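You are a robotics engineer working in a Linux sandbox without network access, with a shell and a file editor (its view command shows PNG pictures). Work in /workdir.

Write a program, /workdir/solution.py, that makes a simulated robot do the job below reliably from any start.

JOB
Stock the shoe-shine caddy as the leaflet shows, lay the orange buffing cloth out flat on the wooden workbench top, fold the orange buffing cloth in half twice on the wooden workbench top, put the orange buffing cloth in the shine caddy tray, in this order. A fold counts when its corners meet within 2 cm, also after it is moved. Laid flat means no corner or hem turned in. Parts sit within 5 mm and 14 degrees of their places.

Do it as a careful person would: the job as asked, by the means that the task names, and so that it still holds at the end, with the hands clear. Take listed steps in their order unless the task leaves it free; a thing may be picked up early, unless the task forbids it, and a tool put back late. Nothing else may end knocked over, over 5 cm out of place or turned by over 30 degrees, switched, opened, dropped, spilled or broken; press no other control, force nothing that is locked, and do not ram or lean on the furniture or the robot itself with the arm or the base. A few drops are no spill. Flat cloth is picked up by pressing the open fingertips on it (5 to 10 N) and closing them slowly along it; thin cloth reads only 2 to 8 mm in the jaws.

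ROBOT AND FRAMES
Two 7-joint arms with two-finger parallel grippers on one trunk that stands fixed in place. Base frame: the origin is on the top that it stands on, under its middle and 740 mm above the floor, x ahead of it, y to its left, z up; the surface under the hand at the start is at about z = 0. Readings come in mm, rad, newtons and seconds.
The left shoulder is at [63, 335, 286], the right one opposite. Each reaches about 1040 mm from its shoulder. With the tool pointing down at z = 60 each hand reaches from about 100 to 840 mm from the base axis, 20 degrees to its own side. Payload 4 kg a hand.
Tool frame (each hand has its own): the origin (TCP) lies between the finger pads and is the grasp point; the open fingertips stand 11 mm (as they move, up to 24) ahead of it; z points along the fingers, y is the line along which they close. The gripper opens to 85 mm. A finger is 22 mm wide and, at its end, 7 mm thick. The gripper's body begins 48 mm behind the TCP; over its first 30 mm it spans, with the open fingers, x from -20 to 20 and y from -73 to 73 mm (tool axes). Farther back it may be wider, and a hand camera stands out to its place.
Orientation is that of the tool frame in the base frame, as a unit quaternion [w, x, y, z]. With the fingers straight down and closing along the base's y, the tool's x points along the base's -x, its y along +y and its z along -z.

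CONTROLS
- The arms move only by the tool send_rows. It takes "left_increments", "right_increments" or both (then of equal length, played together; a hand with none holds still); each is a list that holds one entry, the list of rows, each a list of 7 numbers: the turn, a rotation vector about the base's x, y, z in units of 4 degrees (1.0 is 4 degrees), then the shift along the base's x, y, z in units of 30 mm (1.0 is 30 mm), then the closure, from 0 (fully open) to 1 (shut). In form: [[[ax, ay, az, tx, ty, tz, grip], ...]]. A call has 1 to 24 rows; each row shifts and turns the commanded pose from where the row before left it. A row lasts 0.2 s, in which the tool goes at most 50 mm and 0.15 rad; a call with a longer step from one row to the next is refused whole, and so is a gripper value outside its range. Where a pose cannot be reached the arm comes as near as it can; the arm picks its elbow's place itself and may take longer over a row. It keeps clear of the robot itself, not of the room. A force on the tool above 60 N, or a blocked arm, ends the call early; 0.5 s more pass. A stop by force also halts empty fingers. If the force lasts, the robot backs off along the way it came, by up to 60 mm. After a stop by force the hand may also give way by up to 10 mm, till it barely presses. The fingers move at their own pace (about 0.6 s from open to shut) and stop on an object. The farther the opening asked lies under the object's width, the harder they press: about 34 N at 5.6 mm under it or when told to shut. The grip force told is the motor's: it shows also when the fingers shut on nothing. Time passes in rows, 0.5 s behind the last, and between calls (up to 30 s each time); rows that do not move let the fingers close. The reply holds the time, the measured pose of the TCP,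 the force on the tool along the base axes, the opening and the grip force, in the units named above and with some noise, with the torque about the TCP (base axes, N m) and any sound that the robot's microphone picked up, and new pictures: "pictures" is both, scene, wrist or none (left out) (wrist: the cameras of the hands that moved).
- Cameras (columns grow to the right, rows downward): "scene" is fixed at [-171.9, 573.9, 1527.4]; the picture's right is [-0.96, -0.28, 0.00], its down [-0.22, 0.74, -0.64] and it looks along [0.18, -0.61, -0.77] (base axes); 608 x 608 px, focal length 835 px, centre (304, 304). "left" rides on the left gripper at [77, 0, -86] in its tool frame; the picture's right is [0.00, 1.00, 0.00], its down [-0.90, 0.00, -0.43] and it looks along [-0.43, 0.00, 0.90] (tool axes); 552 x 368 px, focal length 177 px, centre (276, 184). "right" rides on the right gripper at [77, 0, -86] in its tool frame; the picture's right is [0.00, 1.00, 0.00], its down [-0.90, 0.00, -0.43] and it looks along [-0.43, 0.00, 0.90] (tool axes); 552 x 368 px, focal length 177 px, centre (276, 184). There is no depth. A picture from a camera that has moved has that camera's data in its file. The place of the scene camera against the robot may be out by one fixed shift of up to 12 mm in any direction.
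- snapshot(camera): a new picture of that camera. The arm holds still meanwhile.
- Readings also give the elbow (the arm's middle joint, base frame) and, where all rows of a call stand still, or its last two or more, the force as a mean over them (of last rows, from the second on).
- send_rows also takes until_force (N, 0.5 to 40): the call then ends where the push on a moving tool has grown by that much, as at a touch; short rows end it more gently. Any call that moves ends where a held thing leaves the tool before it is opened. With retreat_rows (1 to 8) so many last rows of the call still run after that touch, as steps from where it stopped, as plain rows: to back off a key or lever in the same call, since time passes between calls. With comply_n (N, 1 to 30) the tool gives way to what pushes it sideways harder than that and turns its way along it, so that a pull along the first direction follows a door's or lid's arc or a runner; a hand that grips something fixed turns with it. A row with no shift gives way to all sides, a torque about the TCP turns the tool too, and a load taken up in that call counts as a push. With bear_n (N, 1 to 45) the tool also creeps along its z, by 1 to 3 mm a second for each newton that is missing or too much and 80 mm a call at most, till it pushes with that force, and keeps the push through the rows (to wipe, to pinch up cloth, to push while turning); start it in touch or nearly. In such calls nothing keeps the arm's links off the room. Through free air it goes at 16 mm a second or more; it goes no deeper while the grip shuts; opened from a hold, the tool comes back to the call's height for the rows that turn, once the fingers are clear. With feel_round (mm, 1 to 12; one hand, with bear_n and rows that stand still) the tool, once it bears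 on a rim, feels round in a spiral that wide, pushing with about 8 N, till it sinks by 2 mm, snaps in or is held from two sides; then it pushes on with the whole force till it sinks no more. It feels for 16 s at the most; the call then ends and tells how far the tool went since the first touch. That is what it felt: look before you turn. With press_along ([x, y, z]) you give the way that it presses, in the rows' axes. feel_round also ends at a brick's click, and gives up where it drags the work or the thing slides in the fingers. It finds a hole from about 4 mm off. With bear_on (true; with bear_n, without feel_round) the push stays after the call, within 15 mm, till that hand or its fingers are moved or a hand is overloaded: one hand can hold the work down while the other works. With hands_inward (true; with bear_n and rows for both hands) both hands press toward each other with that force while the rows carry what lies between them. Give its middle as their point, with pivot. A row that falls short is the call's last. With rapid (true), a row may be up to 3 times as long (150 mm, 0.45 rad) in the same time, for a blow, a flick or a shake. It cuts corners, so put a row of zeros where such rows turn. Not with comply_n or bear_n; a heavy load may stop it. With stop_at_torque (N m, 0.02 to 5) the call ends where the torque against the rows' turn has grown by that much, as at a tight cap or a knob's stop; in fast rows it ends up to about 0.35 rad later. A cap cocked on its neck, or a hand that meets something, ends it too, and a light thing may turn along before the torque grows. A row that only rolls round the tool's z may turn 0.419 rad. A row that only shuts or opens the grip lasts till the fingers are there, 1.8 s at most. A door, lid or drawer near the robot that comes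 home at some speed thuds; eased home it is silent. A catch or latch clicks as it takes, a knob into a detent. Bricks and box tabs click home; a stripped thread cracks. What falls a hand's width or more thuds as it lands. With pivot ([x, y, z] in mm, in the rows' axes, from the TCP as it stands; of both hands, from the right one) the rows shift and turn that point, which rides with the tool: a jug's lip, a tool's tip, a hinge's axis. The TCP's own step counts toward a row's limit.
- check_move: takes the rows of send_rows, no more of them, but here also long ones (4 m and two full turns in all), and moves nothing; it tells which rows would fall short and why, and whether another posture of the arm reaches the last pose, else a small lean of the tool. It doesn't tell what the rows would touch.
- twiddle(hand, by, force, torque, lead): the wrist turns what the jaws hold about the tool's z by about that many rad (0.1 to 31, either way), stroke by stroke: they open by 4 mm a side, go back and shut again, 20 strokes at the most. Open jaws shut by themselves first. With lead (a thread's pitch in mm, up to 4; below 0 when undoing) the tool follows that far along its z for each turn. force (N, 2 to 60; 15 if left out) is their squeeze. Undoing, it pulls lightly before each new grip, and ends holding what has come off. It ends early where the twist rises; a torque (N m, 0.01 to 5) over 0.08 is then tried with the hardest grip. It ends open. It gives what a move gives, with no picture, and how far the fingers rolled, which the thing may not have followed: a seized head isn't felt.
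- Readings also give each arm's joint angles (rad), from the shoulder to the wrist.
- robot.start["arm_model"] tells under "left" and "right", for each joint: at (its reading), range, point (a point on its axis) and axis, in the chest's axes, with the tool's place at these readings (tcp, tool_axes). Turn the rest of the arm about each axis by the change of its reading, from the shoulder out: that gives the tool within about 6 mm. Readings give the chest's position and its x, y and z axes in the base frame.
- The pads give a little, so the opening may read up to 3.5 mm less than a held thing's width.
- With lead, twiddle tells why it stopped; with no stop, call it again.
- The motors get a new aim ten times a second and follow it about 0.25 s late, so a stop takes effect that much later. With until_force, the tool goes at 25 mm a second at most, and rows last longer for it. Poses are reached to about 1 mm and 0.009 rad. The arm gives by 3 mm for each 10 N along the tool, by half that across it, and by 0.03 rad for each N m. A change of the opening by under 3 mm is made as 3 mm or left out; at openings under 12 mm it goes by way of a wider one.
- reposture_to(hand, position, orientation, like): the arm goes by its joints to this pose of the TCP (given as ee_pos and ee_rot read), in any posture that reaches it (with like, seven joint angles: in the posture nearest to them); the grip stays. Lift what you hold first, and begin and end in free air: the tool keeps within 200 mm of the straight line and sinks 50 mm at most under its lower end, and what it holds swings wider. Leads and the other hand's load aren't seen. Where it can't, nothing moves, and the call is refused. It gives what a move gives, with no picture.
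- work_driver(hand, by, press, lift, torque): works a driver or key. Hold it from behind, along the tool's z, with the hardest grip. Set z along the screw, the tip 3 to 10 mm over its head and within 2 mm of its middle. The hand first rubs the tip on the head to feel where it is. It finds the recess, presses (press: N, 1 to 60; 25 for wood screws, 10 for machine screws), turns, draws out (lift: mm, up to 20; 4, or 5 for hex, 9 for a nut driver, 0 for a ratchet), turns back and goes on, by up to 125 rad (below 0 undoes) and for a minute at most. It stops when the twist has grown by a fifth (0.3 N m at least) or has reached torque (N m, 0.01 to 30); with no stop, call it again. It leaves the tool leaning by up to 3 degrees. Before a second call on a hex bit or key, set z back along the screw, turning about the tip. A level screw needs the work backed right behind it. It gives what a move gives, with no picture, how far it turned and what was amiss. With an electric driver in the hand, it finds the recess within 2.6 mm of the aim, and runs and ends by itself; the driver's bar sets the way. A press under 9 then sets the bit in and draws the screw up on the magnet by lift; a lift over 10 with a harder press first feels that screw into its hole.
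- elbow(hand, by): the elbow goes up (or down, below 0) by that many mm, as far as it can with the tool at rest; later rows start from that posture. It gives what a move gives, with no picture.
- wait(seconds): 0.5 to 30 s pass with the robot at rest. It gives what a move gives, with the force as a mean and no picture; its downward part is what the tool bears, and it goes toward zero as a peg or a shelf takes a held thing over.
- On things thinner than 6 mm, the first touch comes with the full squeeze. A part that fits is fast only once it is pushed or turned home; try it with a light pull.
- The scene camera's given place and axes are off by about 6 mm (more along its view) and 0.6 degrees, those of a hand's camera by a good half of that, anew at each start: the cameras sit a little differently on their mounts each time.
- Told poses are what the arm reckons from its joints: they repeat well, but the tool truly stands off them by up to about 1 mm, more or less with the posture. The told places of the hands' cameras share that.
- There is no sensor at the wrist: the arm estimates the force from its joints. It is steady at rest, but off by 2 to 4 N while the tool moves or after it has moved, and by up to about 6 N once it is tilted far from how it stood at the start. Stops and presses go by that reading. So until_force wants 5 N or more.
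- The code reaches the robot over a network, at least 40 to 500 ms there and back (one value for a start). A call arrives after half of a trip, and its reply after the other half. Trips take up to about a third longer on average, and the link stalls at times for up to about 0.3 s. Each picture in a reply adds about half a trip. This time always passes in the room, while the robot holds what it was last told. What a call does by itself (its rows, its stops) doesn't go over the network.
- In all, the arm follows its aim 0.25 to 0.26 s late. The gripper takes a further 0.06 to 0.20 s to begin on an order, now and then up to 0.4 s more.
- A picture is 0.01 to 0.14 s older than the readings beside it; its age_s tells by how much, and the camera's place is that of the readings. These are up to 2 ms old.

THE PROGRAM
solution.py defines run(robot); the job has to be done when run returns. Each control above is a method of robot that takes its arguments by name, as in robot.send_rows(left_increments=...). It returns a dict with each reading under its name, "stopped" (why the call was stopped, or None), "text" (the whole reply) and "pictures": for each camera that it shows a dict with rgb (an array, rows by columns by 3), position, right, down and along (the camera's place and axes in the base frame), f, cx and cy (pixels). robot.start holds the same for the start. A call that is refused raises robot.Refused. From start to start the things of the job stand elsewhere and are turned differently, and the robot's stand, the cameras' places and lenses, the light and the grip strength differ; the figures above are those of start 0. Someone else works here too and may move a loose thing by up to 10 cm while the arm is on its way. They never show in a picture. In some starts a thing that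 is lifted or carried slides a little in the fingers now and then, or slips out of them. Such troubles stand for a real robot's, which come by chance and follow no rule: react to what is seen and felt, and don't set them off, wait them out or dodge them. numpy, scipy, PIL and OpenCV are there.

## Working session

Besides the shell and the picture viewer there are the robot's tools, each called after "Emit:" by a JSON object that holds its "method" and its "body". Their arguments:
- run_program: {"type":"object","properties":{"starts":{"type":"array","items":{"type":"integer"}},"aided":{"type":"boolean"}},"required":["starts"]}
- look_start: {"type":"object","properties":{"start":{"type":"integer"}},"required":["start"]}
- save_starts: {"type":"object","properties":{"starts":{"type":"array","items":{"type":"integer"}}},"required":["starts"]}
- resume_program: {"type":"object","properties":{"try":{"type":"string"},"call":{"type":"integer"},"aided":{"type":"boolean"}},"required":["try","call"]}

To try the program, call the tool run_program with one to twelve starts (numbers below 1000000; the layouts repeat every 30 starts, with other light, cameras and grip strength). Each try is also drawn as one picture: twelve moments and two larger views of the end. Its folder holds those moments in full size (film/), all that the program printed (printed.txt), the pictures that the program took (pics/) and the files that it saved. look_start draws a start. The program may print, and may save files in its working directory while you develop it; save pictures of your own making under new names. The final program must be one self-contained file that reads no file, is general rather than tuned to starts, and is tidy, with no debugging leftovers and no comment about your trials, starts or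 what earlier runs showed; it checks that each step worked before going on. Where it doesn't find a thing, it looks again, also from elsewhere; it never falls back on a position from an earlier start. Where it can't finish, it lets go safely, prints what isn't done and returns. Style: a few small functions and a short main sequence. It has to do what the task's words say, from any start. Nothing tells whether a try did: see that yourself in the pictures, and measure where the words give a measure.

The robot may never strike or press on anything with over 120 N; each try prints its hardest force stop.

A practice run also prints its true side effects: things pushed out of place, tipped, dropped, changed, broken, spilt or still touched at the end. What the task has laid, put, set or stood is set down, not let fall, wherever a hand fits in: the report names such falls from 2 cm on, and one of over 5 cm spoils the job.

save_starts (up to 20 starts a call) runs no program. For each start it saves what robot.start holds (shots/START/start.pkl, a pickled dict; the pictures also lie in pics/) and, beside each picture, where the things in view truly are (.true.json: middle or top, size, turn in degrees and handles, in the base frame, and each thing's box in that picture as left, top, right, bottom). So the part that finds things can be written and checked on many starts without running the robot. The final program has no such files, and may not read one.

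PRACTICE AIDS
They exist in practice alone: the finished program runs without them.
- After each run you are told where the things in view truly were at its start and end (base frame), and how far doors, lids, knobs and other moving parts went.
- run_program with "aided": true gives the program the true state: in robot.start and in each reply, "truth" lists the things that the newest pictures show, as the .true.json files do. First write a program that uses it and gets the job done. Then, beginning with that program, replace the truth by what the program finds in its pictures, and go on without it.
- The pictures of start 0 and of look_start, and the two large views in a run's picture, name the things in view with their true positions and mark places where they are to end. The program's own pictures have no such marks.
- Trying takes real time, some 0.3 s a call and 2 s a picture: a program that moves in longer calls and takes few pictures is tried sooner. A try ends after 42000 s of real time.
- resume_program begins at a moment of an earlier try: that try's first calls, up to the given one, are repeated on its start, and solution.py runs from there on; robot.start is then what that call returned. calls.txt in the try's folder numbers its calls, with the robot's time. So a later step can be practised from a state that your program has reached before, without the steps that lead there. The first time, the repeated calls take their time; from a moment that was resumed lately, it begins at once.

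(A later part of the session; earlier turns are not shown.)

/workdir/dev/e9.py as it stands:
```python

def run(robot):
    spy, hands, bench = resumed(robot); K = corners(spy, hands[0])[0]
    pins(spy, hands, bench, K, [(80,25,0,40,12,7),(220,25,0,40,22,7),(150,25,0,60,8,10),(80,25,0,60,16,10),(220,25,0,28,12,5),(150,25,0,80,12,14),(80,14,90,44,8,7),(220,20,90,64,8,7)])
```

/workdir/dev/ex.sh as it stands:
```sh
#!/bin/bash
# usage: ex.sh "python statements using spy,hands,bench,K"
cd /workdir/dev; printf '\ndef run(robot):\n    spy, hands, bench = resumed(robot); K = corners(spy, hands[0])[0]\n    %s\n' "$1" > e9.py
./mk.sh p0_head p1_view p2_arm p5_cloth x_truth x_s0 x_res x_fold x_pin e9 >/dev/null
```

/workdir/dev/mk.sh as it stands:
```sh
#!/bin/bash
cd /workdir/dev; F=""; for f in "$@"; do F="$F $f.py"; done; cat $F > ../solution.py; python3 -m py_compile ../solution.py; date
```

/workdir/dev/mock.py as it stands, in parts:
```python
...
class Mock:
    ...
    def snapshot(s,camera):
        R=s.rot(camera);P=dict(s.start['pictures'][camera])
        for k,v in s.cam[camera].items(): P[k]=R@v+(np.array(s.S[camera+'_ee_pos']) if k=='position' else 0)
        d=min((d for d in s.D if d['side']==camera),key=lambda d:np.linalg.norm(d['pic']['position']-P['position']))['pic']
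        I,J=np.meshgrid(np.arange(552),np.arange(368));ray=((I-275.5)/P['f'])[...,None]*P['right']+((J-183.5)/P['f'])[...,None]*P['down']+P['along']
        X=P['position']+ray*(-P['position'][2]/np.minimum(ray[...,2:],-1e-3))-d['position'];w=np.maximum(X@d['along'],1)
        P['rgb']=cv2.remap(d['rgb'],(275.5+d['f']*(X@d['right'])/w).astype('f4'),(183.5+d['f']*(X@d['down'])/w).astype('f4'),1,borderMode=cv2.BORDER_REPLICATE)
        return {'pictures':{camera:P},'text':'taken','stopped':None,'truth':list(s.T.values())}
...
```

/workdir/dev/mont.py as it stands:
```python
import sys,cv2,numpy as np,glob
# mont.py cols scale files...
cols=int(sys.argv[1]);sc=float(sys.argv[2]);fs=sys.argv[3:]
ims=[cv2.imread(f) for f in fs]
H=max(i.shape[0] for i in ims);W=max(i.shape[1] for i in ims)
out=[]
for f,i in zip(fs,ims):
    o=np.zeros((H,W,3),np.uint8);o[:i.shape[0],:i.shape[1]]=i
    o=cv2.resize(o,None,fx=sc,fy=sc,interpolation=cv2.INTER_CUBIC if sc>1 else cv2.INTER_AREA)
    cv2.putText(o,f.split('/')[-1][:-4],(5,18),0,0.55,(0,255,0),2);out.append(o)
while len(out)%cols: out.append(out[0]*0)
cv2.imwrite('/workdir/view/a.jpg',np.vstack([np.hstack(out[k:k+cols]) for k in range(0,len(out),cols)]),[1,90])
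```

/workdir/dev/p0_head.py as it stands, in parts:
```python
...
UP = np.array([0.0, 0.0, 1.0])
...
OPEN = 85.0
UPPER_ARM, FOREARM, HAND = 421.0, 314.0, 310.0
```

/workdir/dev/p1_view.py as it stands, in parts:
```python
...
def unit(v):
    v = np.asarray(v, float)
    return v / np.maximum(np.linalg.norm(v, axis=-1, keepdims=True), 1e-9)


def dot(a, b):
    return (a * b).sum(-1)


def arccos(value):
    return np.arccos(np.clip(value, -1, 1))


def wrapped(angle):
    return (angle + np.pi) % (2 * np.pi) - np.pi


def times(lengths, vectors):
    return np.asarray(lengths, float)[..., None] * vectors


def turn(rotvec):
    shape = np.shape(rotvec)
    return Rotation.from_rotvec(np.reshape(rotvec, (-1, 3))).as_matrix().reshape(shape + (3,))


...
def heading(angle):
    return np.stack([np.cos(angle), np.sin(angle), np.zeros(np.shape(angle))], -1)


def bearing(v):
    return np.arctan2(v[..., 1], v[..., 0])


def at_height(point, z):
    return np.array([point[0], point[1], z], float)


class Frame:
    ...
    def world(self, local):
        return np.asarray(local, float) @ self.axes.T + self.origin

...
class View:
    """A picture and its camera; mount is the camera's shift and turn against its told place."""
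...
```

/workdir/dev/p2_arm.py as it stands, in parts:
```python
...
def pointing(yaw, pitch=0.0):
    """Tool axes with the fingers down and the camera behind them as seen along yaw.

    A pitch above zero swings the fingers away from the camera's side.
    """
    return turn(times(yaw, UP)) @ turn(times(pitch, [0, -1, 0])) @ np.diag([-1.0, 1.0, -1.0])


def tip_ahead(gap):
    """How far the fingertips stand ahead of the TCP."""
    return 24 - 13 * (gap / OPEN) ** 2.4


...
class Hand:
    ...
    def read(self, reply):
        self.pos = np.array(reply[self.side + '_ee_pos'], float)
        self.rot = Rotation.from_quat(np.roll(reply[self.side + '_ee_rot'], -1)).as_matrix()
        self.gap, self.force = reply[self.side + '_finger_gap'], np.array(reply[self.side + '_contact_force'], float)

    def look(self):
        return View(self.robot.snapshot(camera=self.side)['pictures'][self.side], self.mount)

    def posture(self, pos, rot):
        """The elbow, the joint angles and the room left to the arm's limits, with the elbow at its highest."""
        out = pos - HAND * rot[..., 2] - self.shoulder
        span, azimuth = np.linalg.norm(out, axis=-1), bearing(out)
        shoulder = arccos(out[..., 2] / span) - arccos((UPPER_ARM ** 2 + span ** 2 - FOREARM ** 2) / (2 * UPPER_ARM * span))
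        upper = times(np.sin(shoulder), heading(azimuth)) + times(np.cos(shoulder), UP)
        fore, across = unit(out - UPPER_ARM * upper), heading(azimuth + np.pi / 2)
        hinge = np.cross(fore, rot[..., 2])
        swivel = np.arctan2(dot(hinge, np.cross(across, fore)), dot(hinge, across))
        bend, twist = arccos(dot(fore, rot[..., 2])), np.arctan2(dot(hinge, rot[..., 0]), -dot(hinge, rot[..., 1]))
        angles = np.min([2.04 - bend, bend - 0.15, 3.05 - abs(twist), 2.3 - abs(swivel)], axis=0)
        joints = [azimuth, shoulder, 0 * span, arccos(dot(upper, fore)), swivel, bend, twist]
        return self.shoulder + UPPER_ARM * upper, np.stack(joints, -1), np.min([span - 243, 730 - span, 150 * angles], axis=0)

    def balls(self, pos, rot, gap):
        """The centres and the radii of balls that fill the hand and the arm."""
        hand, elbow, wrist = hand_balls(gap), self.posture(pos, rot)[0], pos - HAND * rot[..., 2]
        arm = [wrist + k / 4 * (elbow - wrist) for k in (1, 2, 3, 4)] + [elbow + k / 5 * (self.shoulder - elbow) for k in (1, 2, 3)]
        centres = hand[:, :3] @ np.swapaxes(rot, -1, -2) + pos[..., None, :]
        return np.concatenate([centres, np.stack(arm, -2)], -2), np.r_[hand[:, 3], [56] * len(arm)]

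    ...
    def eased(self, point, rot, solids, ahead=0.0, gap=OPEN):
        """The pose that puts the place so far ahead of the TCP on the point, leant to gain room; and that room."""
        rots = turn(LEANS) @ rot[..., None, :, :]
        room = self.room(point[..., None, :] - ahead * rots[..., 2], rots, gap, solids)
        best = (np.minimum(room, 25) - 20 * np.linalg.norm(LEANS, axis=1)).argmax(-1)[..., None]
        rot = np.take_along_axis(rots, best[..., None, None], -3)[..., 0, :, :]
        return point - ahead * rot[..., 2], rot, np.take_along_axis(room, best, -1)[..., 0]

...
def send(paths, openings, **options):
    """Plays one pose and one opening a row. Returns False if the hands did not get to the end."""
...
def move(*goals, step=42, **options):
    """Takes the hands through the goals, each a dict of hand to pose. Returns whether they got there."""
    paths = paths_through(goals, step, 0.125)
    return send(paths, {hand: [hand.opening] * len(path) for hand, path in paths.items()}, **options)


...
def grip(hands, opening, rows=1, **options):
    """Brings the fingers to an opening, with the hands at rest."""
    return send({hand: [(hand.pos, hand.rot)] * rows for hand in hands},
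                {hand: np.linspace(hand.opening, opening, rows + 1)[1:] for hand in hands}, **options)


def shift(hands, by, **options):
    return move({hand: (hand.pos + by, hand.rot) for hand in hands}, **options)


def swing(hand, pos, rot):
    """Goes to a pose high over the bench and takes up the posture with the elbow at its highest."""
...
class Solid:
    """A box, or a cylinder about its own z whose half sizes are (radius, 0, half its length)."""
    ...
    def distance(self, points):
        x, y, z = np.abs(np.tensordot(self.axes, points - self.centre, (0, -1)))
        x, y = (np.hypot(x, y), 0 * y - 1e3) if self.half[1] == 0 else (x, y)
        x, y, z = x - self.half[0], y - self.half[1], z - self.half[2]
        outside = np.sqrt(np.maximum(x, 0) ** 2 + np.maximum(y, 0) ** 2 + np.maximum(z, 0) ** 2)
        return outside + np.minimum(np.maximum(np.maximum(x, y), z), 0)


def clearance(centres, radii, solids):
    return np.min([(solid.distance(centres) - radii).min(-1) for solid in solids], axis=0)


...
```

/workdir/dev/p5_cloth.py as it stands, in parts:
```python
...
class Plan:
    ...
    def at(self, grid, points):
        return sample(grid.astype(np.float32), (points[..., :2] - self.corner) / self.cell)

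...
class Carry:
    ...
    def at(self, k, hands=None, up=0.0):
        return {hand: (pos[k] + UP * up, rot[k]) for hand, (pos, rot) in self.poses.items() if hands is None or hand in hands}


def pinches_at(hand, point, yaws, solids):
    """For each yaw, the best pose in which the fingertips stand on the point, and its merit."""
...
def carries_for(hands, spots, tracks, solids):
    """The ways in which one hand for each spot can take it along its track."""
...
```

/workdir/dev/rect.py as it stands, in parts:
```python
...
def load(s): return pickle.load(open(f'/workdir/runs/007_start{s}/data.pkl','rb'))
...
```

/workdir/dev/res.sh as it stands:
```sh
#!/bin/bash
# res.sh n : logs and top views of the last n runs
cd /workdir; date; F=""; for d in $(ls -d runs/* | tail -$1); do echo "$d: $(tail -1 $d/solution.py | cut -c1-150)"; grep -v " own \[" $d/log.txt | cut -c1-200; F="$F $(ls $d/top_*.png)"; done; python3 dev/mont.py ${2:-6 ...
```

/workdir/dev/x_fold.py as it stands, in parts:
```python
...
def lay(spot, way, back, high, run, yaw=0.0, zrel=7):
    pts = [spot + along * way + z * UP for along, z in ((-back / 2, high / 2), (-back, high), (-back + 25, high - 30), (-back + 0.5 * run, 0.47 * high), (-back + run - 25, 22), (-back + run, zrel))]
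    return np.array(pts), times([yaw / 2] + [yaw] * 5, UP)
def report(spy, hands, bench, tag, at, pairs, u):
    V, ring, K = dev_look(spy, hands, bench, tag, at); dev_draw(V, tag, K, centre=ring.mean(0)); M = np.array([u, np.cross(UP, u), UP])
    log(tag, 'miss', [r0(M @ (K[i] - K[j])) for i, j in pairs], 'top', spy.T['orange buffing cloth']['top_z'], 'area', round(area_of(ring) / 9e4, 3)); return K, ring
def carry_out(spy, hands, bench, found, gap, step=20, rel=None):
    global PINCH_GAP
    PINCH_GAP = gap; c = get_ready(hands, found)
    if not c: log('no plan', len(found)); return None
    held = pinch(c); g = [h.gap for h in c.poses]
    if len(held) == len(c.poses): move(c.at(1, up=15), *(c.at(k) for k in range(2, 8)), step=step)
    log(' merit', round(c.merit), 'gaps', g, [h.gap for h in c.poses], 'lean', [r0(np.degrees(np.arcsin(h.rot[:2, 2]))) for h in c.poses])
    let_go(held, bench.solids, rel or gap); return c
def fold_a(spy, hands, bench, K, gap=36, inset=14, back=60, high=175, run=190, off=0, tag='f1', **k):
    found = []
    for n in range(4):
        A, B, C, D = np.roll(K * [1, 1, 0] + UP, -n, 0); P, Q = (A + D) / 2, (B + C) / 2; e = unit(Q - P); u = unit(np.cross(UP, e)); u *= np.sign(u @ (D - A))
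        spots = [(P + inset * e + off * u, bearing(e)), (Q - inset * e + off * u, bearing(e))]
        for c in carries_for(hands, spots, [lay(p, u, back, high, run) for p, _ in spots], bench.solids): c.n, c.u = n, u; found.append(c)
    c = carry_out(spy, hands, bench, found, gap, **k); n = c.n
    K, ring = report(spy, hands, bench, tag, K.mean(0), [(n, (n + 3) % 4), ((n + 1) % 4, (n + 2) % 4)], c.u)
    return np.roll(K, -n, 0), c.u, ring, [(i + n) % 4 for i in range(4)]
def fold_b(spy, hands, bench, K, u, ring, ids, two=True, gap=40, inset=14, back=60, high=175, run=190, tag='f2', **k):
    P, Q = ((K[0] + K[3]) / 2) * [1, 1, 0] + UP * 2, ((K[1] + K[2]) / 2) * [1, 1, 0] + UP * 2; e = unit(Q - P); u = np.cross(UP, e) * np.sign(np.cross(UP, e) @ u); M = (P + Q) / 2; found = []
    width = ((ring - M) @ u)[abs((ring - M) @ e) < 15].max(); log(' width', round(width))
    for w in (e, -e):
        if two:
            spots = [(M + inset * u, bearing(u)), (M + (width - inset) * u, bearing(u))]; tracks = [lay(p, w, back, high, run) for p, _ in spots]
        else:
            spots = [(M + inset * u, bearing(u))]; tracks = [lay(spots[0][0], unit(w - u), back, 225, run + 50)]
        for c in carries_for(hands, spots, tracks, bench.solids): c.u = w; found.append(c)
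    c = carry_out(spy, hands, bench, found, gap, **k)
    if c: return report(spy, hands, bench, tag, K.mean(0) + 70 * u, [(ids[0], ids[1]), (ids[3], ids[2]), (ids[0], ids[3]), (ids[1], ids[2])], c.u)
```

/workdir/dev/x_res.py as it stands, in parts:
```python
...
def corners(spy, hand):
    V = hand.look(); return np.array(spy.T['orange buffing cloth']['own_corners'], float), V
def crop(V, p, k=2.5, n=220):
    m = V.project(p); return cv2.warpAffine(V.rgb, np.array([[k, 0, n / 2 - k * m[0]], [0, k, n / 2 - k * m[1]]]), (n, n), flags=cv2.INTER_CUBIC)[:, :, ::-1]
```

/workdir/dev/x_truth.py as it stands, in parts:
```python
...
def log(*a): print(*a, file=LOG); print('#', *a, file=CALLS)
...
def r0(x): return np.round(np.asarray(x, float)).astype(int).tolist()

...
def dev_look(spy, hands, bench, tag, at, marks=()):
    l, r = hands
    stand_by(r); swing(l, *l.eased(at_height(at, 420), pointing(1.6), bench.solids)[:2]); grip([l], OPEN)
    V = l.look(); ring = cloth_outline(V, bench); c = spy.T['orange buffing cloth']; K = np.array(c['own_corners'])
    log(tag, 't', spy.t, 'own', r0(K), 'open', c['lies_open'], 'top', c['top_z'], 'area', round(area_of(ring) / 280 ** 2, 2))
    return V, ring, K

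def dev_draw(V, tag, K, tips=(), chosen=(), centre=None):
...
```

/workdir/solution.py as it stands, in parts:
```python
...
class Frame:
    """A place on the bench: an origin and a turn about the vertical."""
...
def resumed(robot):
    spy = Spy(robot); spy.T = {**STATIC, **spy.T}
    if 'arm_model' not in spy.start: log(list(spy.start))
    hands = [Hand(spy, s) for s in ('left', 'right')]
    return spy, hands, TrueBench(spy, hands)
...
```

View /workdir/view/a.jpg

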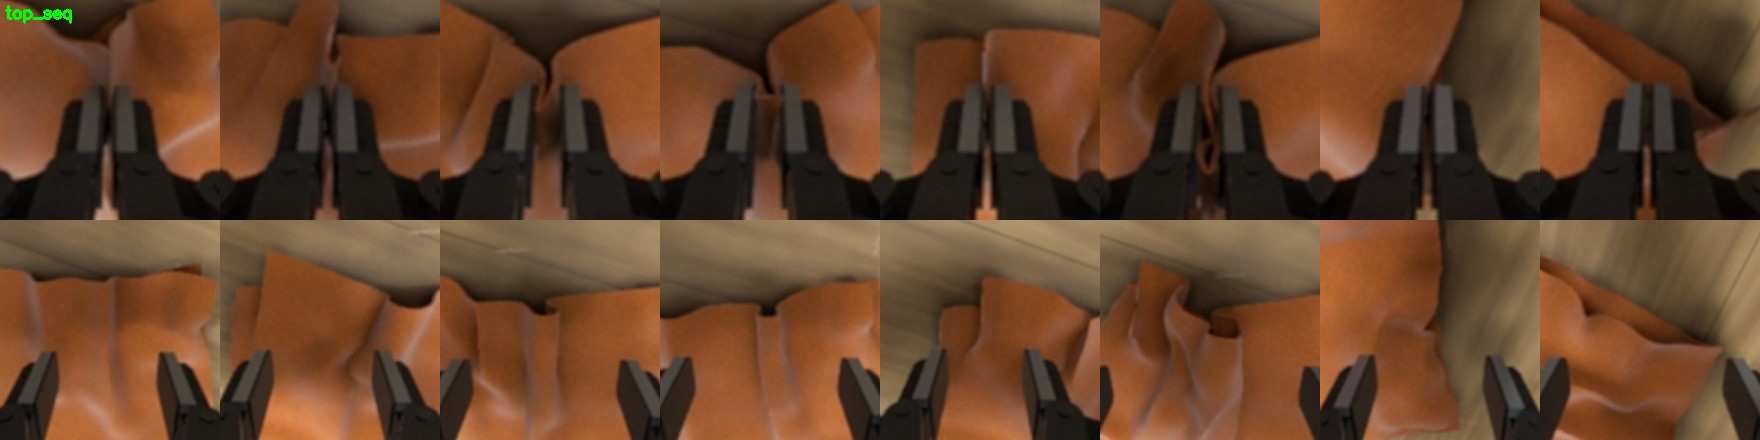

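```bash
cd /workdir; cat > dev/x_pin.py <<'EOF'

def pin(spy, h, o, bench, p, ridge, gap, force=8, rows=8, tilt=0, pinned=0, lift=70, pitch=0):
    """ridge: bearing of the ridge; the finger on its right is the outer one, lowered by tilt; pinned=1 keeps the inner finger still"""
    inward = heading(ridge + np.pi / 2); K0 = corners(spy, o)[0]
    pos, rot, merit = pinches_at(h, p, np.array([ridge, ridge + np.pi]), bench.solids)
    rot = turn(heading(ridge) * np.radians(tilt)) @ turn(inward * np.radians(pitch)) @ rot[merit.argmax()]; pos = p - rot[:, 2] * tip_ahead(gap)
    swing(h, pos + UP * 200, rot)
    h.opening = gap; move({h: (pos + UP * 45, rot)}); move({h: (pos + UP * 7, rot)}, step=15)
    grip([h], gap, rows=4, bear_n=force); z0 = h.pos[2]; S = np.linspace(0, 1, rows + 1)[1:]
    send({h: [(h.pos + inward * pinned * s * gap / 2, h.rot) for s in S]}, {h: gap * (1 - S)}, bear_n=force); grip([h], 0, rows=2); g1 = h.gap; p1 = h.pos; K1 = corners(spy, o)[0]
    shift([h], UP * lift, step=15); g2 = h.gap; V1 = h.look(); tip = h.pos + 24 * h.rot[:, 2]; K2, V2 = corners(spy, o)
    move({h: (p1 + UP * 4, rot)}, step=15); grip([h], gap + 8, rows=4); shift([h], UP * 45, step=14); K, V3 = corners(spy, h); shift([h], UP * 150)
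    log((gap, force, tilt, pinned), 'z', z0, 'gap', g1, g2, 'closed', r0(K1 - K0), 'lifted', r0(K2 - K0), 'after', r0(K[0] - K[1]), r0(K[2] - K[3]))
    return K, np.vstack([crop(V1, tip, 2), crop(V2, tip - UP * 30, 2.5), crop(V3, p, 1.3)])
def pins(spy, hands, bench, K, specs):
    l, r = hands; swing(l, np.array([330, 290, 250.]), pointing(-2.0, 0.5)); cols = []
    for where, inset, ang, k in specs:
        P, Q = (K[0] + K[1]) / 2, (K[2] + K[3]) / 2; e = unit((Q - P) * [1, 1, 0]); u = np.cross(UP, e)
        a, d = {'P': (P, unit(e + u)), 'Q': (Q, unit(u - e)), 'M': ((P + Q) / 2, u)}[where]
        K, im = pin(spy, r, l, bench, at_height(a + inset * d, 2), bearing(d) - np.radians(ang), **k); cols.append(im)
    cv2.imwrite('top_seq.png', np.hstack(cols))
EOF
dev/ex.sh "pins(spy, hands, bench, K, [('P',22,0,dict(gap=64,lift=50)),('M',25,0,dict(gap=56,lift=110))])"
```

```text
(no output)
```

Emit:
{"method": "resume_program", "body": {"try": "018_start0", "call": 90, "aided": true}}

```text
start 0: the program ran to its end; ended at 309 s after 34 calls; force stops 0; side effects: none; picture: runs/022_start0/film.png
truly, at the start (base frame, mm): black polish tin middle [50.0, -776.0, 21.0], turned -118.0 degrees; tan polish tin middle [200.0, -712.0, 24.0], turned -90.0 degrees; leather cream bottle middle [117.0, -712.0, 48.0], turned -90.0 degrees; polish dauber middle [282.0, -753.0, 55.0], turned -126.0 degrees; orange buffing cloth middle [165.0, -146.0, 23.0], its own corners [[127.0, -121.0, 1.0], [72.0, -190.0, 13.0], [191.0, -102.0, 31.0], [194.0, -26.0, 1.0]], 22% lying open; wooden workbench top top [340.0, -340.0, 0.0], turned -90.0 degrees; shine caddy tray top [181.0, -535.0, 18.0], turned -90.0 degrees; shining board middle [145.0, -590.0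, 6.0], turned -90.0 degrees; blue work t-shirt middle [482.0, 143.0, 44.0], its own corners (two of the hem, then the upper outer ends) [[388.0, 135.0, 4.0], [492.0, 161.0, 2.0], [401.0, 14.0, 12.0], [413.0, 202.0, 1.0]], the middle of its top edge [592.0, 111.0, 4.0], 12% lying open; wooden shine caddy middle [145.0, -535.0, 28.0], turned -90.0 degrees; caddy leaflet middle [479.0, -377.0, 133.0], turned -105.0 degrees
truly, at the end (base frame, mm): black polish tin middle [50.0, -776.0, 21.0], turned -118.0 degrees; leather cream bottle middle [117.0, -712.0, 48.0], turned -90.0 degrees; polish dauber middle [282.0, -753.0, 55.0], turned -126.0 degrees; orange buffing cloth middle [190.0, 7.0, 11.0], its own corners [[290.0, -24.0, 8.0], [284.0, -19.0, 7.0], [278.0, 68.0, 1.0], [253.0, 88.0, 11.0]], 30% lying open; wooden workbench top top [340.0, -340.0, 0.0], turned -90.0 degrees; shine caddy tray top [181.0, -535.0, 18.0], turned -90.0 degrees; blue work t-shirt middle [482.0, 143.0, 44.0], its own corners (two of the hem, then the upper outer ends) [[388.0, 135.0, 4.0], [492.0, 161.0, 2.0], [401.0, 14.0, 12.0], [413.0, 202.0, 1.0]], the middle of its top edge [592.0, 111.0, 4.0], 12% lying open
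```

```bash
cd /workdir; dev/ex.sh "pins(spy, hands, bench, K, [('P',24,0,dict(gap=44,lift=50)),('M',20,90,dict(gap=56,lift=110,tilt=6,pinned=1))])"
```

```text
(no output)
```

Emit:
{"method": "resume_program", "body": {"try": "018_start0", "call": 90, "aided": true}}

```text
start 0: the program ran to its end; ended at 311 s after 34 calls; force stops 0; side effects: none; picture: runs/023_start0/film.png
truly, at the start (base frame, mm): black polish tin middle [50.0, -776.0, 21.0], turned -118.0 degrees; tan polish tin middle [200.0, -712.0, 24.0], turned -90.0 degrees; leather cream bottle middle [117.0, -712.0, 48.0], turned -90.0 degrees; polish dauber middle [282.0, -753.0, 55.0], turned -126.0 degrees; orange buffing cloth middle [165.0, -146.0, 23.0], its own corners [[127.0, -121.0, 1.0], [72.0, -190.0, 13.0], [191.0, -102.0, 31.0], [194.0, -26.0, 1.0]], 22% lying open; wooden workbench top top [340.0, -340.0, 0.0], turned -90.0 degrees; shine caddy tray top [181.0, -535.0, 18.0], turned -90.0 degrees; shining board middle [145.0, -590.0, 6.0], turned -90.0 degrees; blue work t-shirt middle [482.0, 143.0, 44.0], its own corners (two of the hem, then the upper outer ends) [[388.0, 135.0, 4.0], [492.0, 161.0, 2.0], [401.0, 14.0, 12.0], [413.0, 202.0, 1.0]], the middle of its top edge [592.0, 111.0, 4.0], 12% lying open; wooden shine caddy middle [145.0, -535.0, 28.0], turned -90.0 degrees; caddy leaflet middle [479.0, -377.0, 133.0], turned -105.0 degrees
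truly, at the end (base frame, mm): black polish tin middle [50.0, -776.0, 21.0], turned -118.0 degrees; leather cream bottle middle [117.0, -712.0, 48.0], turned -90.0 degrees; polish dauber middle [282.0, -753.0, 55.0], turned -126.0 degrees; orange buffing cloth middle [180.0, 6.0, 8.0], its own corners [[285.0, -117.0, 9.0], [278.0, -29.0, 1.0], [246.0, 69.0, 1.0], [175.0, 172.0, 10.0]], 43% lying open; wooden workbench top top [340.0, -340.0, 0.0], turned -90.0 degrees; shine caddy tray top [181.0, -535.0, 18.0], turned -90.0 degrees; blue work t-shirt middle [482.0, 143.0, 44.0], its own corners (two of the hem, then the upper outer ends) [[388.0, 135.0, 4.0], [492.0, 161.0, 2.0], [401.0, 14.0, 12.0], [413.0, 202.0, 1.0]], the middle of its top edge [592.0, 111.0, 4.0], 12% lying open
```

```bash
cd /workdir; dev/res.sh 2 2 1
```

```text
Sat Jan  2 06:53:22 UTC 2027
runs/022_start0:     pins(spy, hands, bench, K, [('P',22,0,dict(gap=64,lift=50)),('M',25,0,dict(gap=56,lift=110))])
(64, 8, 0, 0) z 22.1 gap 3.6 3.6 closed [[-11, 5, 20], [-7, 3, 20], [12, -10, -1], [9, -9, 1]] lifted [[-11, 5, 68], [-7, 3, 68], [18, -16, -1], [14, -15, 1]] after [-4, -2, 1] [13, 2, -5]
(56, 8, 0, 0) z 23.9 gap 10.9 7.7 closed [[12, 23, -11], [11, 21, -8], [23, -21, 1], [20, -16, 2]] lifted [[13, 99, -14], [5, 110, -14], [79, -115, 5], [72, -80, -2]] after [6, -5, 1] [25, -20, -10]
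runs/023_start0:     pins(spy, hands, bench, K, [('P',24,0,dict(gap=44,lift=50)),('M',20,90,dict(gap=56,lift=110,tilt=6,pinned=1))])
(44, 8, 0, 0) z 25.6 gap 4.4 4.4 closed [[1, 1, 1], [4, 8, 2], [12, -10, -1], [9, -9, 1]] lifted [[0, 1, 50], [4, 9, 50], [16, -14, -1], [10, -11, 2]] after [1, 2, -8] [15, 1, -5]
(56, 8, 6, 1) z 22.8 gap 10.4 9.5 closed [[-1, 10, -4], [1, 10, -7], [3, -16, -1], [2, -12, 0]] lifted [[-1, 7, -2], [-30, 102, -17], [23, -133, 4], [2, -11, 3]] after [7, -88, 8] [71, -103, -9]
```

View /workdir/view/a.jpg

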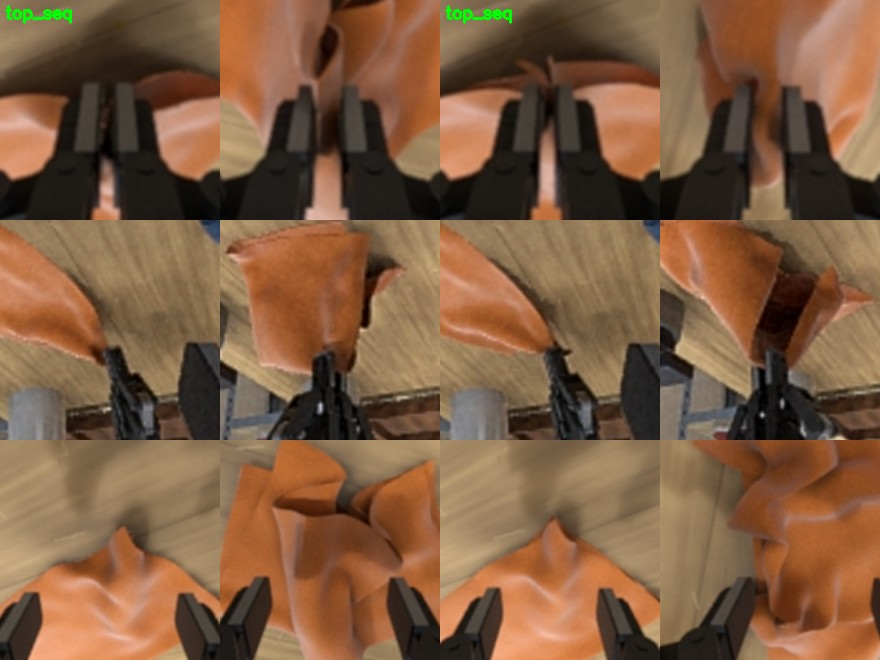

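```bash
cd /workdir
python3 - <<'EOF'
s=open('dev/x_fold.py').read()
s=s[:s.index("def fold_b")]
s=s.replace("def carry_out(spy, hands, bench, found, gap, step=20, rel=None):","def carry_out(spy, hands, bench, found, gap, step=20, rel=None, shot=None):")
s=s.replace("    if len(held) == len(c.poses): move(c.at(1, up=15), *(c.at(k) for k in range(2, 8)), step=step)\n","""    if len(held) == len(c.poses):
        n = len(c.poses[held[0]][0])
        move(c.at(1, up=15), c.at(2), c.at(3), step=step)
        if shot: side_shot(spy, hands, held[0], shot)
        move(*(c.at(k) for k in range(4, n)), step=step)
""")
s+='''def side_shot(spy, hands, h, tag):
    tip = h.pos + 24 * h.rot[:, 2]; V = h.look(); S = View(spy.snapshot(camera='scene')['pictures']['scene']); K = np.array(spy.T['orange buffing cloth']['own_corners']); log(' hanging', r0(K - tip))
    cv2.imwrite(f'top_{tag}.png', np.vstack([crop(V, tip, 1.6, 400)[60:260], crop(S, tip - 60 * UP, 2, 400)[100:300]]))
def strip(spy, hands, bench, K):
    V, ring, K = dev_look(spy, hands, bench, 'look', K.mean(0)); P, Q = (K[0] + K[1]) / 2, (K[2] + K[3]) / 2
    return K[[1, 2, 3, 0]], np.cross(UP, unit(Q - P)), ring, [1, 2, 3, 0]
def fold_b(spy, hands, bench, K, u, ring, ids, two=False, gap=56, inset=14, back=60, high=165, run=185, tag='f2', **k):
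    P, Q = ((K[0] + K[3]) / 2) * [1, 1, 0] + UP * 2, ((K[1] + K[2]) / 2) * [1, 1, 0] + UP * 2; e = unit(Q - P); u = np.cross(UP, e) * np.sign(np.cross(UP, e) @ u); M = (P + Q) / 2; found = []
    width = ((ring - M) @ u)[abs((ring - M) @ e) < 15].max(); log(' width', round(width))
    for w in (e, -e):
        spots = [(M + d * u, bearing(u)) for d in ((inset, width - inset) if two else (width / 2,))]
        for c in carries_for(hands if two else hands[1:], spots, [lay(p, w, back, high, run) for p, _ in spots], bench.solids): c.u = w; found.append(c)
    c = carry_out(spy, hands, bench, found, gap, shot=tag + 'h', **k)
    K, ring = report(spy, hands, bench, tag, K.mean(0) + 70 * u, [(ids[0], ids[1]), (ids[3], ids[2]), (ids[0], ids[3]), (ids[1], ids[2])], c.u)
    return ring, c.u
def to_tray(spy, hands, bench, ring, w, gap=56, inset=20, high=215, tag='f3', **k):
    e = np.cross(UP, w); mid = e * ((ring @ e).max() + (ring @ e).min()) / 2; near = abs((ring - mid) @ e) < 15
    p = at_height(mid + w * ((ring @ w)[near].max() - inset), 3); C = bench.caddy; T = C.world([0, 36, 18]); found = []
    for q in range(4):
        d = heading(C.yaw + q * np.pi / 2); by = wrapped(bearing(d) - bearing(w))
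        pts = [p - 50 * w + 90 * UP, p - 70 * w + high * UP, (p + T) / 2 * [1, 1, 0] + high * UP] + [T + a * d + z * UP for a, z in ((-85, high - 18), (-80, 140), (-10, 75), (45, 22), (65, 9))]
        for c in carries_for(hands[1:], [(p, bearing(e))], [(np.array(pts), times([0, 0, by / 2] + [by] * 5, UP))], [o for n, o in enumerate(bench.solids) if n != 6]): c.u = d; found.append(c)
    c = carry_out(spy, hands, bench, found, gap, shot=tag + 'h', rel=30, **k)
    r = hands[1]; swing(r, *r.eased(T + [40, -60, 300], pointing(2.2), bench.solids)[:2]); grip([r], OPEN); K, V = corners(spy, r); dev_draw(V, tag, K, centre=T)
    log(tag, 'dir', r0(c.u), 'corners', r0(K - K.mean(0)), 'top', spy.T['orange buffing cloth']['top_z'])
'''
open('dev/x_fold.py','w').write(s)
EOF
sed -i 's/x_fold x_pin e9/x_fold e9/' dev/ex.sh
dev/ex.sh "to_tray(spy, hands, bench, *fold_b(spy, hands, bench, *strip(spy, hands, bench, K)))"
```

```text
(no output)
```

Emit:
{"method": "resume_program", "body": {"try": "018_start0", "call": 90, "aided": true}}

```text
start 0: the program ran to its end; ended at 350 s after 40 calls; force stops 0; side effects: none; picture: runs/024_start0/film.png
truly, at the start (base frame, mm): black polish tin middle [50.0, -776.0, 21.0], turned -118.0 degrees; tan polish tin middle [200.0, -712.0, 24.0], turned -90.0 degrees; leather cream bottle middle [117.0, -712.0, 48.0], turned -90.0 degrees; polish dauber middle [282.0, -753.0, 55.0], turned -126.0 degrees; orange buffing cloth middle [165.0, -146.0, 23.0], its own corners [[127.0, -121.0, 1.0], [72.0, -190.0, 13.0], [191.0, -102.0, 31.0], [194.0, -26.0, 1.0]], 22% lying open; wooden workbench top top [340.0, -340.0, 0.0], turned -90.0 degrees; shine caddy tray top [181.0, -535.0, 18.0], turned -90.0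 degrees; shining board middle [145.0, -590.0, 6.0], turned -90.0 degrees; blue work t-shirt middle [482.0, 143.0, 44.0], its own corners (two of the hem, then the upper outer ends) [[388.0, 135.0, 4.0], [492.0, 161.0, 2.0], [401.0, 14.0, 12.0], [413.0, 202.0, 1.0]], the middle of its top edge [592.0, 111.0, 4.0], 12% lying open; wooden shine caddy middle [145.0, -535.0, 28.0], turned -90.0 degrees; caddy leaflet middle [479.0, -377.0, 133.0], turned -105.0 degrees
truly, at the end (base frame, mm): black polish tin middle [50.0, -776.0, 21.0], turned -118.0 degrees; tan polish tin middle [200.0, -712.0, 24.0], turned -90.0 degrees; leather cream bottle middle [117.0, -712.0, 48.0], turned -90.0 degrees; polish dauber middle [282.0, -753.0, 55.0], turned -126.0 degrees; orange buffing cloth middle [187.0, -545.0, 31.0], its own corners [[267.0, -557.0, 19.0], [231.0, -471.0, 25.0], [233.0, -453.0, 19.0], [222.0, -584.0, 19.0]], 26% lying open; wooden workbench top top [340.0, -340.0, 0.0], turned -90.0 degrees; shine caddy tray top [181.0, -535.0, 18.0], turned -90.0 degrees; wooden shine caddy middle [145.0, -535.0, 28.0], turned -90.0 degrees; shining board middle [145.0, -590.0, 6.0], turned -90.0 degrees; caddy leaflet middle [479.0, -377.0, 133.0], turned -105.0 degrees; blue work t-shirt middle [482.0, 143.0, 44.0], its own corners (two of the hem, then the upper outer ends) [[388.0, 135.0, 4.0], [492.0, 161.0, 2.0], [401.0, 14.0, 12.0], [413.0, 202.0, 1.0]], the middle of its top edge [592.0, 111.0, 4.0], 12% lying open
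```

```bash
cd /workdir; dev/res.sh 1 4 1
```

```text
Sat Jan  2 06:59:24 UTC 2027
runs/024_start0:     to_tray(spy, hands, bench, *fold_b(spy, hands, bench, *strip(spy, hands, bench, K)))
 width 138
 hanging [[39, -83, -162], [66, 11, -142], [63, 29, -146], [-67, 79, -157]]
 merit 50 gaps [2.0] [2.0] lean [[0, 0]]
f2 miss [[-1, -5, 9], [-158, -4, 2], [95, -117, 7], [-62, -116, 0]] top 32.0 area 0.338
 hanging [[-46, -43, -196], [61, -23, -120], [69, 22, -138], [-56, -2, -199]]
 merit 50 gaps [2.7] [2.7] lean [[-11, 7]]
f3 dir [-1, 0, 0] corners [[29, -41, -2], [-7, 45, 4], [-5, 63, -2], [-16, -68, -2]] top 65.0
```

View /workdir/view/a.jpg

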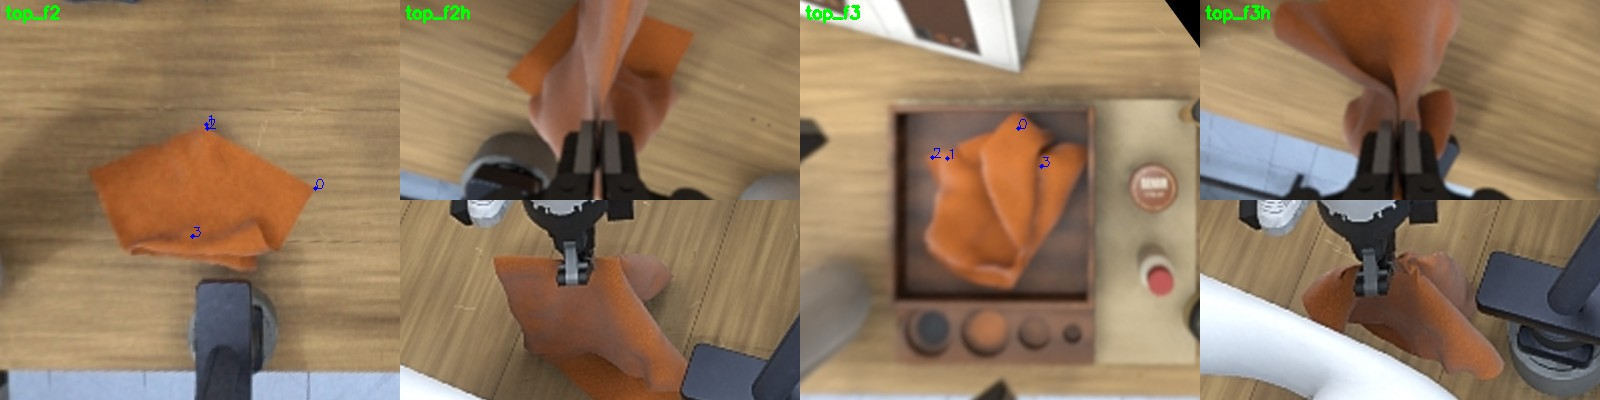

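```bash
cd /workdir
python3 - <<'EOF'
s=open('dev/x_fold.py').read()
a=s.index("def fold_a"); b=s.index("def side_shot")
s=s[:a]+'''def tracks_to(spots, goal, hang, run, zrel=7):
    """spots (left of travel first); goal frame: middle of the held edge at the end, x = travel"""
    a, b = spots[0][0], spots[-1][0]; mid, half = (a + b) / 2, np.linalg.norm(a - b) / 2; yaw = bearing(a - b) - np.pi / 2; by = wrapped(goal.yaw - yaw)
    start = goal.world([-run, 0, 0]); C = np.array([mid + UP * hang / 2, mid + UP * hang, (mid + start) / 2 + UP * hang, start + UP * hang] + [goal.world([-r, 0, z]) for r, z in ((0.5 * run, 0.47 * hang), (25, 22), (0, zrel))])
    T = np.array([0, 0, .5, 1, 1, 1, 1]) * by
    return [(C + side * half * heading(yaw + T + np.pi / 2), times(T, UP)) for side in (1, -1)], by
def fold_to(hands, bench, P, Q, inset, goals, hang, run):
    e = unit(Q - P); spots = [(P + inset * e, bearing(e)), (Q - inset * e, bearing(e))]; found = []
    for goal, sp in product(goals, (spots, spots[::-1])):
        tracks, by = tracks_to(sp, goal, hang, run)
        if abs(by) < 1.7:
            for c in carries_for(hands, sp, tracks, bench.solids): c.merit -= 10 * abs(by); c.u = heading(goal.yaw); c.goal = goal; found.append(c)
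    return found
def fold_a(spy, hands, bench, K, gap=36, inset=14, hang=170, run=180, tag='f1', **k):
    found = []; goals = [Frame(*(np.array([225, -60, 0]) + 70 * heading(a))[:2], a) for a in (np.pi / 2, -np.pi / 2)]
    for n in range(2):
        A, B, C, D = np.roll(K * [1, 1, 0] + UP, -n, 0)
        for c in fold_to(hands, bench, (A + D) / 2, (B + C) / 2, inset, goals, hang, run): c.n = n; found.append(c)
    c = carry_out(spy, hands, bench, found, gap, **k); n = c.n
    K, ring = report(spy, hands, bench, tag, [225, -60, 0], [(n, (n + 3) % 4), ((n + 1) % 4, (n + 2) % 4)], c.u)
    return np.roll(K, -n, 0), c.u, ring, [(i + n) % 4 for i in range(4)]
'''+s[b:]
a=s.index("def fold_b"); b=s.index("def to_tray")
s=s[:a]+'''def fold_b(spy, hands, bench, K, u, ring, ids, gap=56, inset=14, hang=165, run=175, tag='f2', **k):
    P, Q = ((K[0] + K[3]) / 2) * [1, 1, 0] + UP * 2, ((K[1] + K[2]) / 2) * [1, 1, 0] + UP * 2; e = unit(Q - P); u = np.cross(UP, e) * np.sign(np.cross(UP, e) @ u); M = (P + Q) / 2
    width = ((ring - M) @ u)[abs((ring - M) @ e) < 15].max(); log(' width', round(width))
    goals = [Frame(*(np.array([235, -60, 0]) + 70 * heading(a))[:2], a) for a in (0, np.pi)]
    c = carry_out(spy, hands, bench, fold_to(hands, bench, M, M + width * u, inset, goals, hang, run), gap, shot=tag + 'h', **k)
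    K, ring = report(spy, hands, bench, tag, [235, -60, 0], [(ids[0], ids[1]), (ids[3], ids[2]), (ids[0], ids[3]), (ids[1], ids[2])], c.u)
    return ring, c.u
'''+s[b:]
open('dev/x_fold.py','w').write(s)
EOF
dev/ex.sh "to_tray(spy, hands, bench, *fold_b(spy, hands, bench, *fold_a(spy, hands, bench, K)))"
cat > /tmp/t1.py <<'EOF'
import os,pickle,numpy as np,sys,time;os.chdir('/tmp/mock');G={};exec(open('/workdir/solution.py').read(),G);globals().update(G)
class R: start=pickle.load(open('/workdir/shots/0/start.pkl','rb'));Refused=Exception
spy,hands,bench=resumed(R)
K=np.array([[135,-162,1],[397,-46,1],[308,220,1],[43,133,1.]]);goals=[Frame(*(np.array([225,-60,0])+70*heading(a))[:2],a) for a in (np.pi/2,-np.pi/2)]
for n in range(2):
    A,B,C,D=np.roll(K,-n,0);print([round(c.merit) for c in fold_to(hands,bench,(A+D)/2,(B+C)/2,14,goals,170,180)])
G['PINCH_GAP']=56;t=time.time()
F=fold_to(hands,bench,np.array([225,-130,2.]),np.array([225,8,2.]),14,[Frame(*(np.array([235,-60,0])+70*heading(a))[:2],a) for a in (0,np.pi)],165,175);print([(round(c.merit),c.room,[np.round(r[1][:,2],2) for p,r in c.poses.values()]) for c in F],time.time()-t)
EOF
python3 /tmp/t1.py
```

```text
[]
[70, 72]
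[] 0.005733013153076172
```

```bash
cd /workdir; sed -i 's/np.array(\[225, -60, 0\])/np.array([225, -25, 0])/; s/np.array(\[235, -60, 0\])/np.array([235, -25, 0])/' dev/x_fold.py; dev/ex.sh "to_tray(spy, hands, bench, *fold_b(spy, hands, bench, *fold_a(spy, hands, bench, K)))"; sed -i 's/225,-60/225,-25/;s/235,-60/235,-25/;s/225,-130/225,-95/;s/225,8,/225,43,/' /tmp/t1.py; python3 /tmp/t1.py
```

```text
[]
[68]
[] 0.005506038665771484
```

```bash
cd /workdir; cat >> /tmp/t1.py <<'EOF'
for h,p,o,yaw in ((hands[1],[225,-81,2.],[225,29,2.],np.pi/2),(hands[0],[225,29,2.],[225,-81,2.],-np.pi/2)):
  p=np.array(p);S=[Solid(np.array(o)+UP*230,[60,0,170])]
  for pitch in (0,.2,.3,.4):
    rot=pointing(yaw,pitch);pos=p-20*rot[:,2]+UP*4;c,r=h.balls(pos,rot,56);d=S[0].distance(c)-r
    print(h.side,pitch,r0(h.posture(pos,rot)[2]),np.round(h.posture(pos,rot)[1],2),r0(clearance(c,r,bench.solids)),r0(d.min()),d.argmin(),len(d))
EOF
python3 /tmp/t1.py
```

```text
[]
[68]
[] 0.005533695220947266
right 0 13 [ 0.98  0.57  0.    2.34  0.    0.24 -2.56] 42 -18 23 31
right 0.2 0 [ 0.84  0.56  0.    2.51 -2.08  0.15 -0.33] 42 10 23 31
right 0.3 -16 [ 0.74  0.59  0.    2.58 -2.39  0.32  0.08] 41 25 23 31
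right 0.4 -37 [ 0.63  0.66  0.    2.65 -2.45  0.52  0.28] 40 40 23 31
left 0 28 [-1.07  0.6   0.    2.2  -0.    0.34  2.64] 41 -18 23 31
left 0.2 -5 [-0.96  0.58  0.    2.38  1.41  0.12  1.13] 41 10 23 31
left 0.3 8 [-0.89  0.6   0.    2.46  2.25  0.24  0.22] 41 25 23 31
left 0.4 -21 [-0.81  0.64  0.    2.54  2.44  0.43 -0.06] 40 40 23 31
```

```bash
cd /workdir; python3 -c "
import pickle,numpy as np
s=pickle.load(open('shots/0/start.pkl','rb'))
for h in('left','right'):
  m=s['arm_model'][h];print(h,np.round(m['range'],2).tolist())
"; cat dev/kin.py | head -30; grep -h -o "joint [0-9] at its end" runs/*/log.txt runs/*/printed.txt | sort | uniq -c
```

```text
left [[-3.05, 3.05], [-2.2, 2.2], [-3.05, 3.05], [0.03, 2.53], [-3.05, 3.05], [-2.04, 2.04], [-3.05, 3.05]]
right [[-3.05, 3.05], [-2.2, 2.2], [-3.05, 3.05], [0.03, 2.53], [-3.05, 3.05], [-2.04, 2.04], [-3.05, 3.05]]
import numpy as np, pickle
from scipy.spatial.transform import Rotation as Rot
from scipy.optimize import least_squares
exec(open('/workdir/dev/base.py').read())
st=pickle.load(open('/workdir/shots/0/start.pkl','rb'))
AM=st['arm_model']; CH=np.array([0,0,285.8])
def fk(h,q,pts=False):
    m=AM[h]; R=np.eye(3); t=np.zeros(3); P=[];A=[]
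    for a,p,d in zip(m['axis'],m['point'],np.array(q)-m['at']):
        a=np.array(a);p=np.array(p)
        P.append(R@p+t+CH);A.append(R@a)
        r=Rot.from_rotvec(a*d).as_matrix()
        t=R@(p-r@p)+t; R=R@r
    p=R@np.array(m['tcp'])+t+CH; Q=R@np.array(m['tool_axes']).T
    return (p,Q,np.array(P),np.array(A)) if pts else (p,Q)
def ik(h,p,Q,q0=None):
    m=AM[h]; rg=np.array(m['range']); q0=np.array(m['at'] if q0 is None else q0)
    def f(q):
        a,B=fk(h,q); return np.r_[a-p,200*Rot.from_matrix(B@Q.T).as_rotvec(),(q[2])*0.5]
    r=least_squares(f,np.clip(q0,rg[:,0]+.01,rg[:,1]-.01),bounds=(rg[:,0],rg[:,1]))
    return r.x,np.linalg.norm(r.fun[:6])
if __name__=='__main__':
    print(fk('right',[-1.031, 0.049, 0.281, 2.424, -0.023, 0.67, -1.813],True))
    for y in(-462,-525,-580,-622):
      for tilt in(0,10,20,30,40):
        q,e=ik('right',np.array([37,y,50]),down(-90,-tilt),[-1.5,0.1,0,2.3,0,0.7,0]); print(y,tilt,q.round(2),round(e,1))
     12 joint 4 at its end
     11 joint 6 at its end
```

```bash
cd /workdir; python3 - <<'EOF'
s=open('dev/p2_arm.py').read()
a=s.index("        angles = np.min([2.04"); b=s.index("        return self.shoulder + UPPER_ARM")
s=s[:a]+'''        inward, sideways = bend * np.cos(swivel), bend * np.sin(swivel)
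        sideways = np.sign(sideways) * np.maximum(abs(sideways) - 0.3, 0)  # the elbow takes up a small sideways bend
        flip = np.where(-inward > abs(sideways), -1, 1)
        roll = np.arctan2(flip * sideways, flip * inward)
        twist = wrapped(twist + swivel - roll)
        angles = np.minimum(2.04 - bend, 3.05 - abs(twist))
        joints = [azimuth, shoulder, 0 * span, arccos(dot(upper, fore)), roll, flip * bend, twist]
'''+s[b:]
open('dev/p2_arm.py','w').write(s)
EOF
dev/ex.sh "to_tray(spy, hands, bench, *fold_b(spy, hands, bench, *fold_a(spy, hands, bench, K)))"; python3 /tmp/t1.py
```

```text
[]
[97]
[(63, np.float64(23.710595136009616), [array([-0.  , -0.2 , -0.98]), array([ 0.  ,  0.2 , -0.98])]), (64, np.float64(23.710595136009616), [array([ 0.  ,  0.2 , -0.98]), array([-0.  , -0.2 , -0.98])])] 0.013386964797973633
right 0 60 [ 0.98  0.57  0.    2.34  0.    0.24 -2.56] 42 -18 23 31
right 0.2 8 [ 0.84  0.56  0.    2.51  0.   -0.15 -2.41] 42 10 23 31
right 0.3 -16 [ 0.74  0.59  0.    2.58  0.   -0.32 -2.31] 41 25 23 31
right 0.4 -37 [ 0.63  0.66  0.    2.65  0.07 -0.52 -2.25] 40 40 23 31
left 0 62 [-1.07  0.6   0.    2.2  -0.    0.34  2.64] 41 -18 23 31
left 0.2 48 [-0.96  0.58  0.    2.38  0.    0.12  2.54] 41 10 23 31
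left 0.3 22 [-0.89  0.6   0.    2.46 -0.   -0.24  2.47] 41 25 23 31
left 0.4 -3 [-0.81  0.64  0.    2.54 -0.   -0.43  2.37] 40 40 23 31
```

Emit:
{"method": "resume_program", "body": {"try": "012_start0", "call": 75, "aided": true}}

```text
start 0: the program crashed; ended at 260 s after 18 calls; force stops 0; side effects: none; picture: runs/025_start0/film.png
truly, at the start (base frame, mm): black polish tin middle [50.0, -776.0, 21.0], turned -118.0 degrees; tan polish tin middle [200.0, -712.0, 24.0], turned -90.0 degrees; leather cream bottle middle [117.0, -712.0, 48.0], turned -90.0 degrees; polish dauber middle [282.0, -753.0, 55.0], turned -126.0 degrees; orange buffing cloth middle [165.0, -146.0, 23.0], its own corners [[127.0, -121.0, 1.0], [72.0, -190.0, 13.0], [191.0, -102.0, 31.0], [194.0, -26.0, 1.0]], 22% lying open; wooden workbench top top [340.0, -340.0, 0.0], turned -90.0 degrees; shine caddy tray top [181.0, -535.0, 18.0], turned -90.0 degrees; shining board middle [145.0, -590.0, 6.0], turned -90.0 degrees; blue work t-shirt middle [482.0, 143.0, 44.0], its own corners (two of the hem, then the upper outer ends) [[388.0, 135.0, 4.0], [492.0, 161.0, 2.0], [401.0, 14.0, 12.0], [413.0, 202.0, 1.0]], the middle of its top edge [592.0, 111.0, 4.0], 12% lying open; wooden shine caddy middle [145.0, -535.0, 28.0], turned -90.0 degrees; caddy leaflet middle [479.0, -377.0, 133.0], turned -105.0 degrees
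truly, at the end (base frame, mm): black polish tin middle [50.0, -776.0, 21.0], turned -118.0 degrees; tan polish tin middle [200.0, -712.0, 24.0], turned -90.0 degrees; leather cream bottle middle [117.0, -712.0, 48.0], turned -90.0 degrees; polish dauber middle [282.0, -753.0, 55.0], turned -126.0 degrees; orange buffing cloth middle [234.0, -50.0, 6.0], its own corners [[396.0, -80.0, 3.0], [379.0, 32.0, 1.0], [74.0, 32.0, 2.0], [95.0, 23.0, 3.0]], 50% lying open; wooden workbench top top [340.0, -340.0, 0.0], turned -90.0 degrees; shine caddy tray top [181.0, -535.0, 18.0], turned -90.0 degrees; caddy leaflet middle [479.0, -377.0, 133.0], turned -105.0 degrees; wooden shine caddy middle [145.0, -535.0, 28.0], turned -90.0 degrees; shining board middle [145.0, -590.0, 6.0], turned -90.0 degrees
Traceback (most recent call last):
  File "solution.py", line 822, in run
    to_tray(spy, hands, bench, *fold_b(spy, hands, bench, *fold_a(spy, hands, bench, K)))
                                ~~~~~~^^^^^^^^^^^^^^^^^^^^^^^^^^^^^^^^^^^^^^^^^^^^^^^^^^
  File "solution.py", line 807, in fold_b
    K, ring = report(spy, hands, bench, tag, [235, -60, 0], [(ids[0], ids[1]), (ids[3], ids[2]), (ids[0], ids[3]), (ids[1], ids[2])], c.u)
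                                                                                                                                      ^^^
AttributeError: 'NoneType' object has no attribute 'u'
```

```bash
cd /workdir; dev/res.sh 1 5 0.9
```

```text
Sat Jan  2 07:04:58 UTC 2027
runs/025_start0:     to_tray(spy, hands, bench, *fold_b(spy, hands, bench, *fold_a(spy, hands, bench, K)))
 merit 97 gaps [2.7, 2.7] [2.7, 2.4] lean [[0, 0], [0, 0]]
f1 miss [[-112, -17, -2], [-9, -21, -1]] top 31.0 area 0.487
 width 114
no plan 0
```

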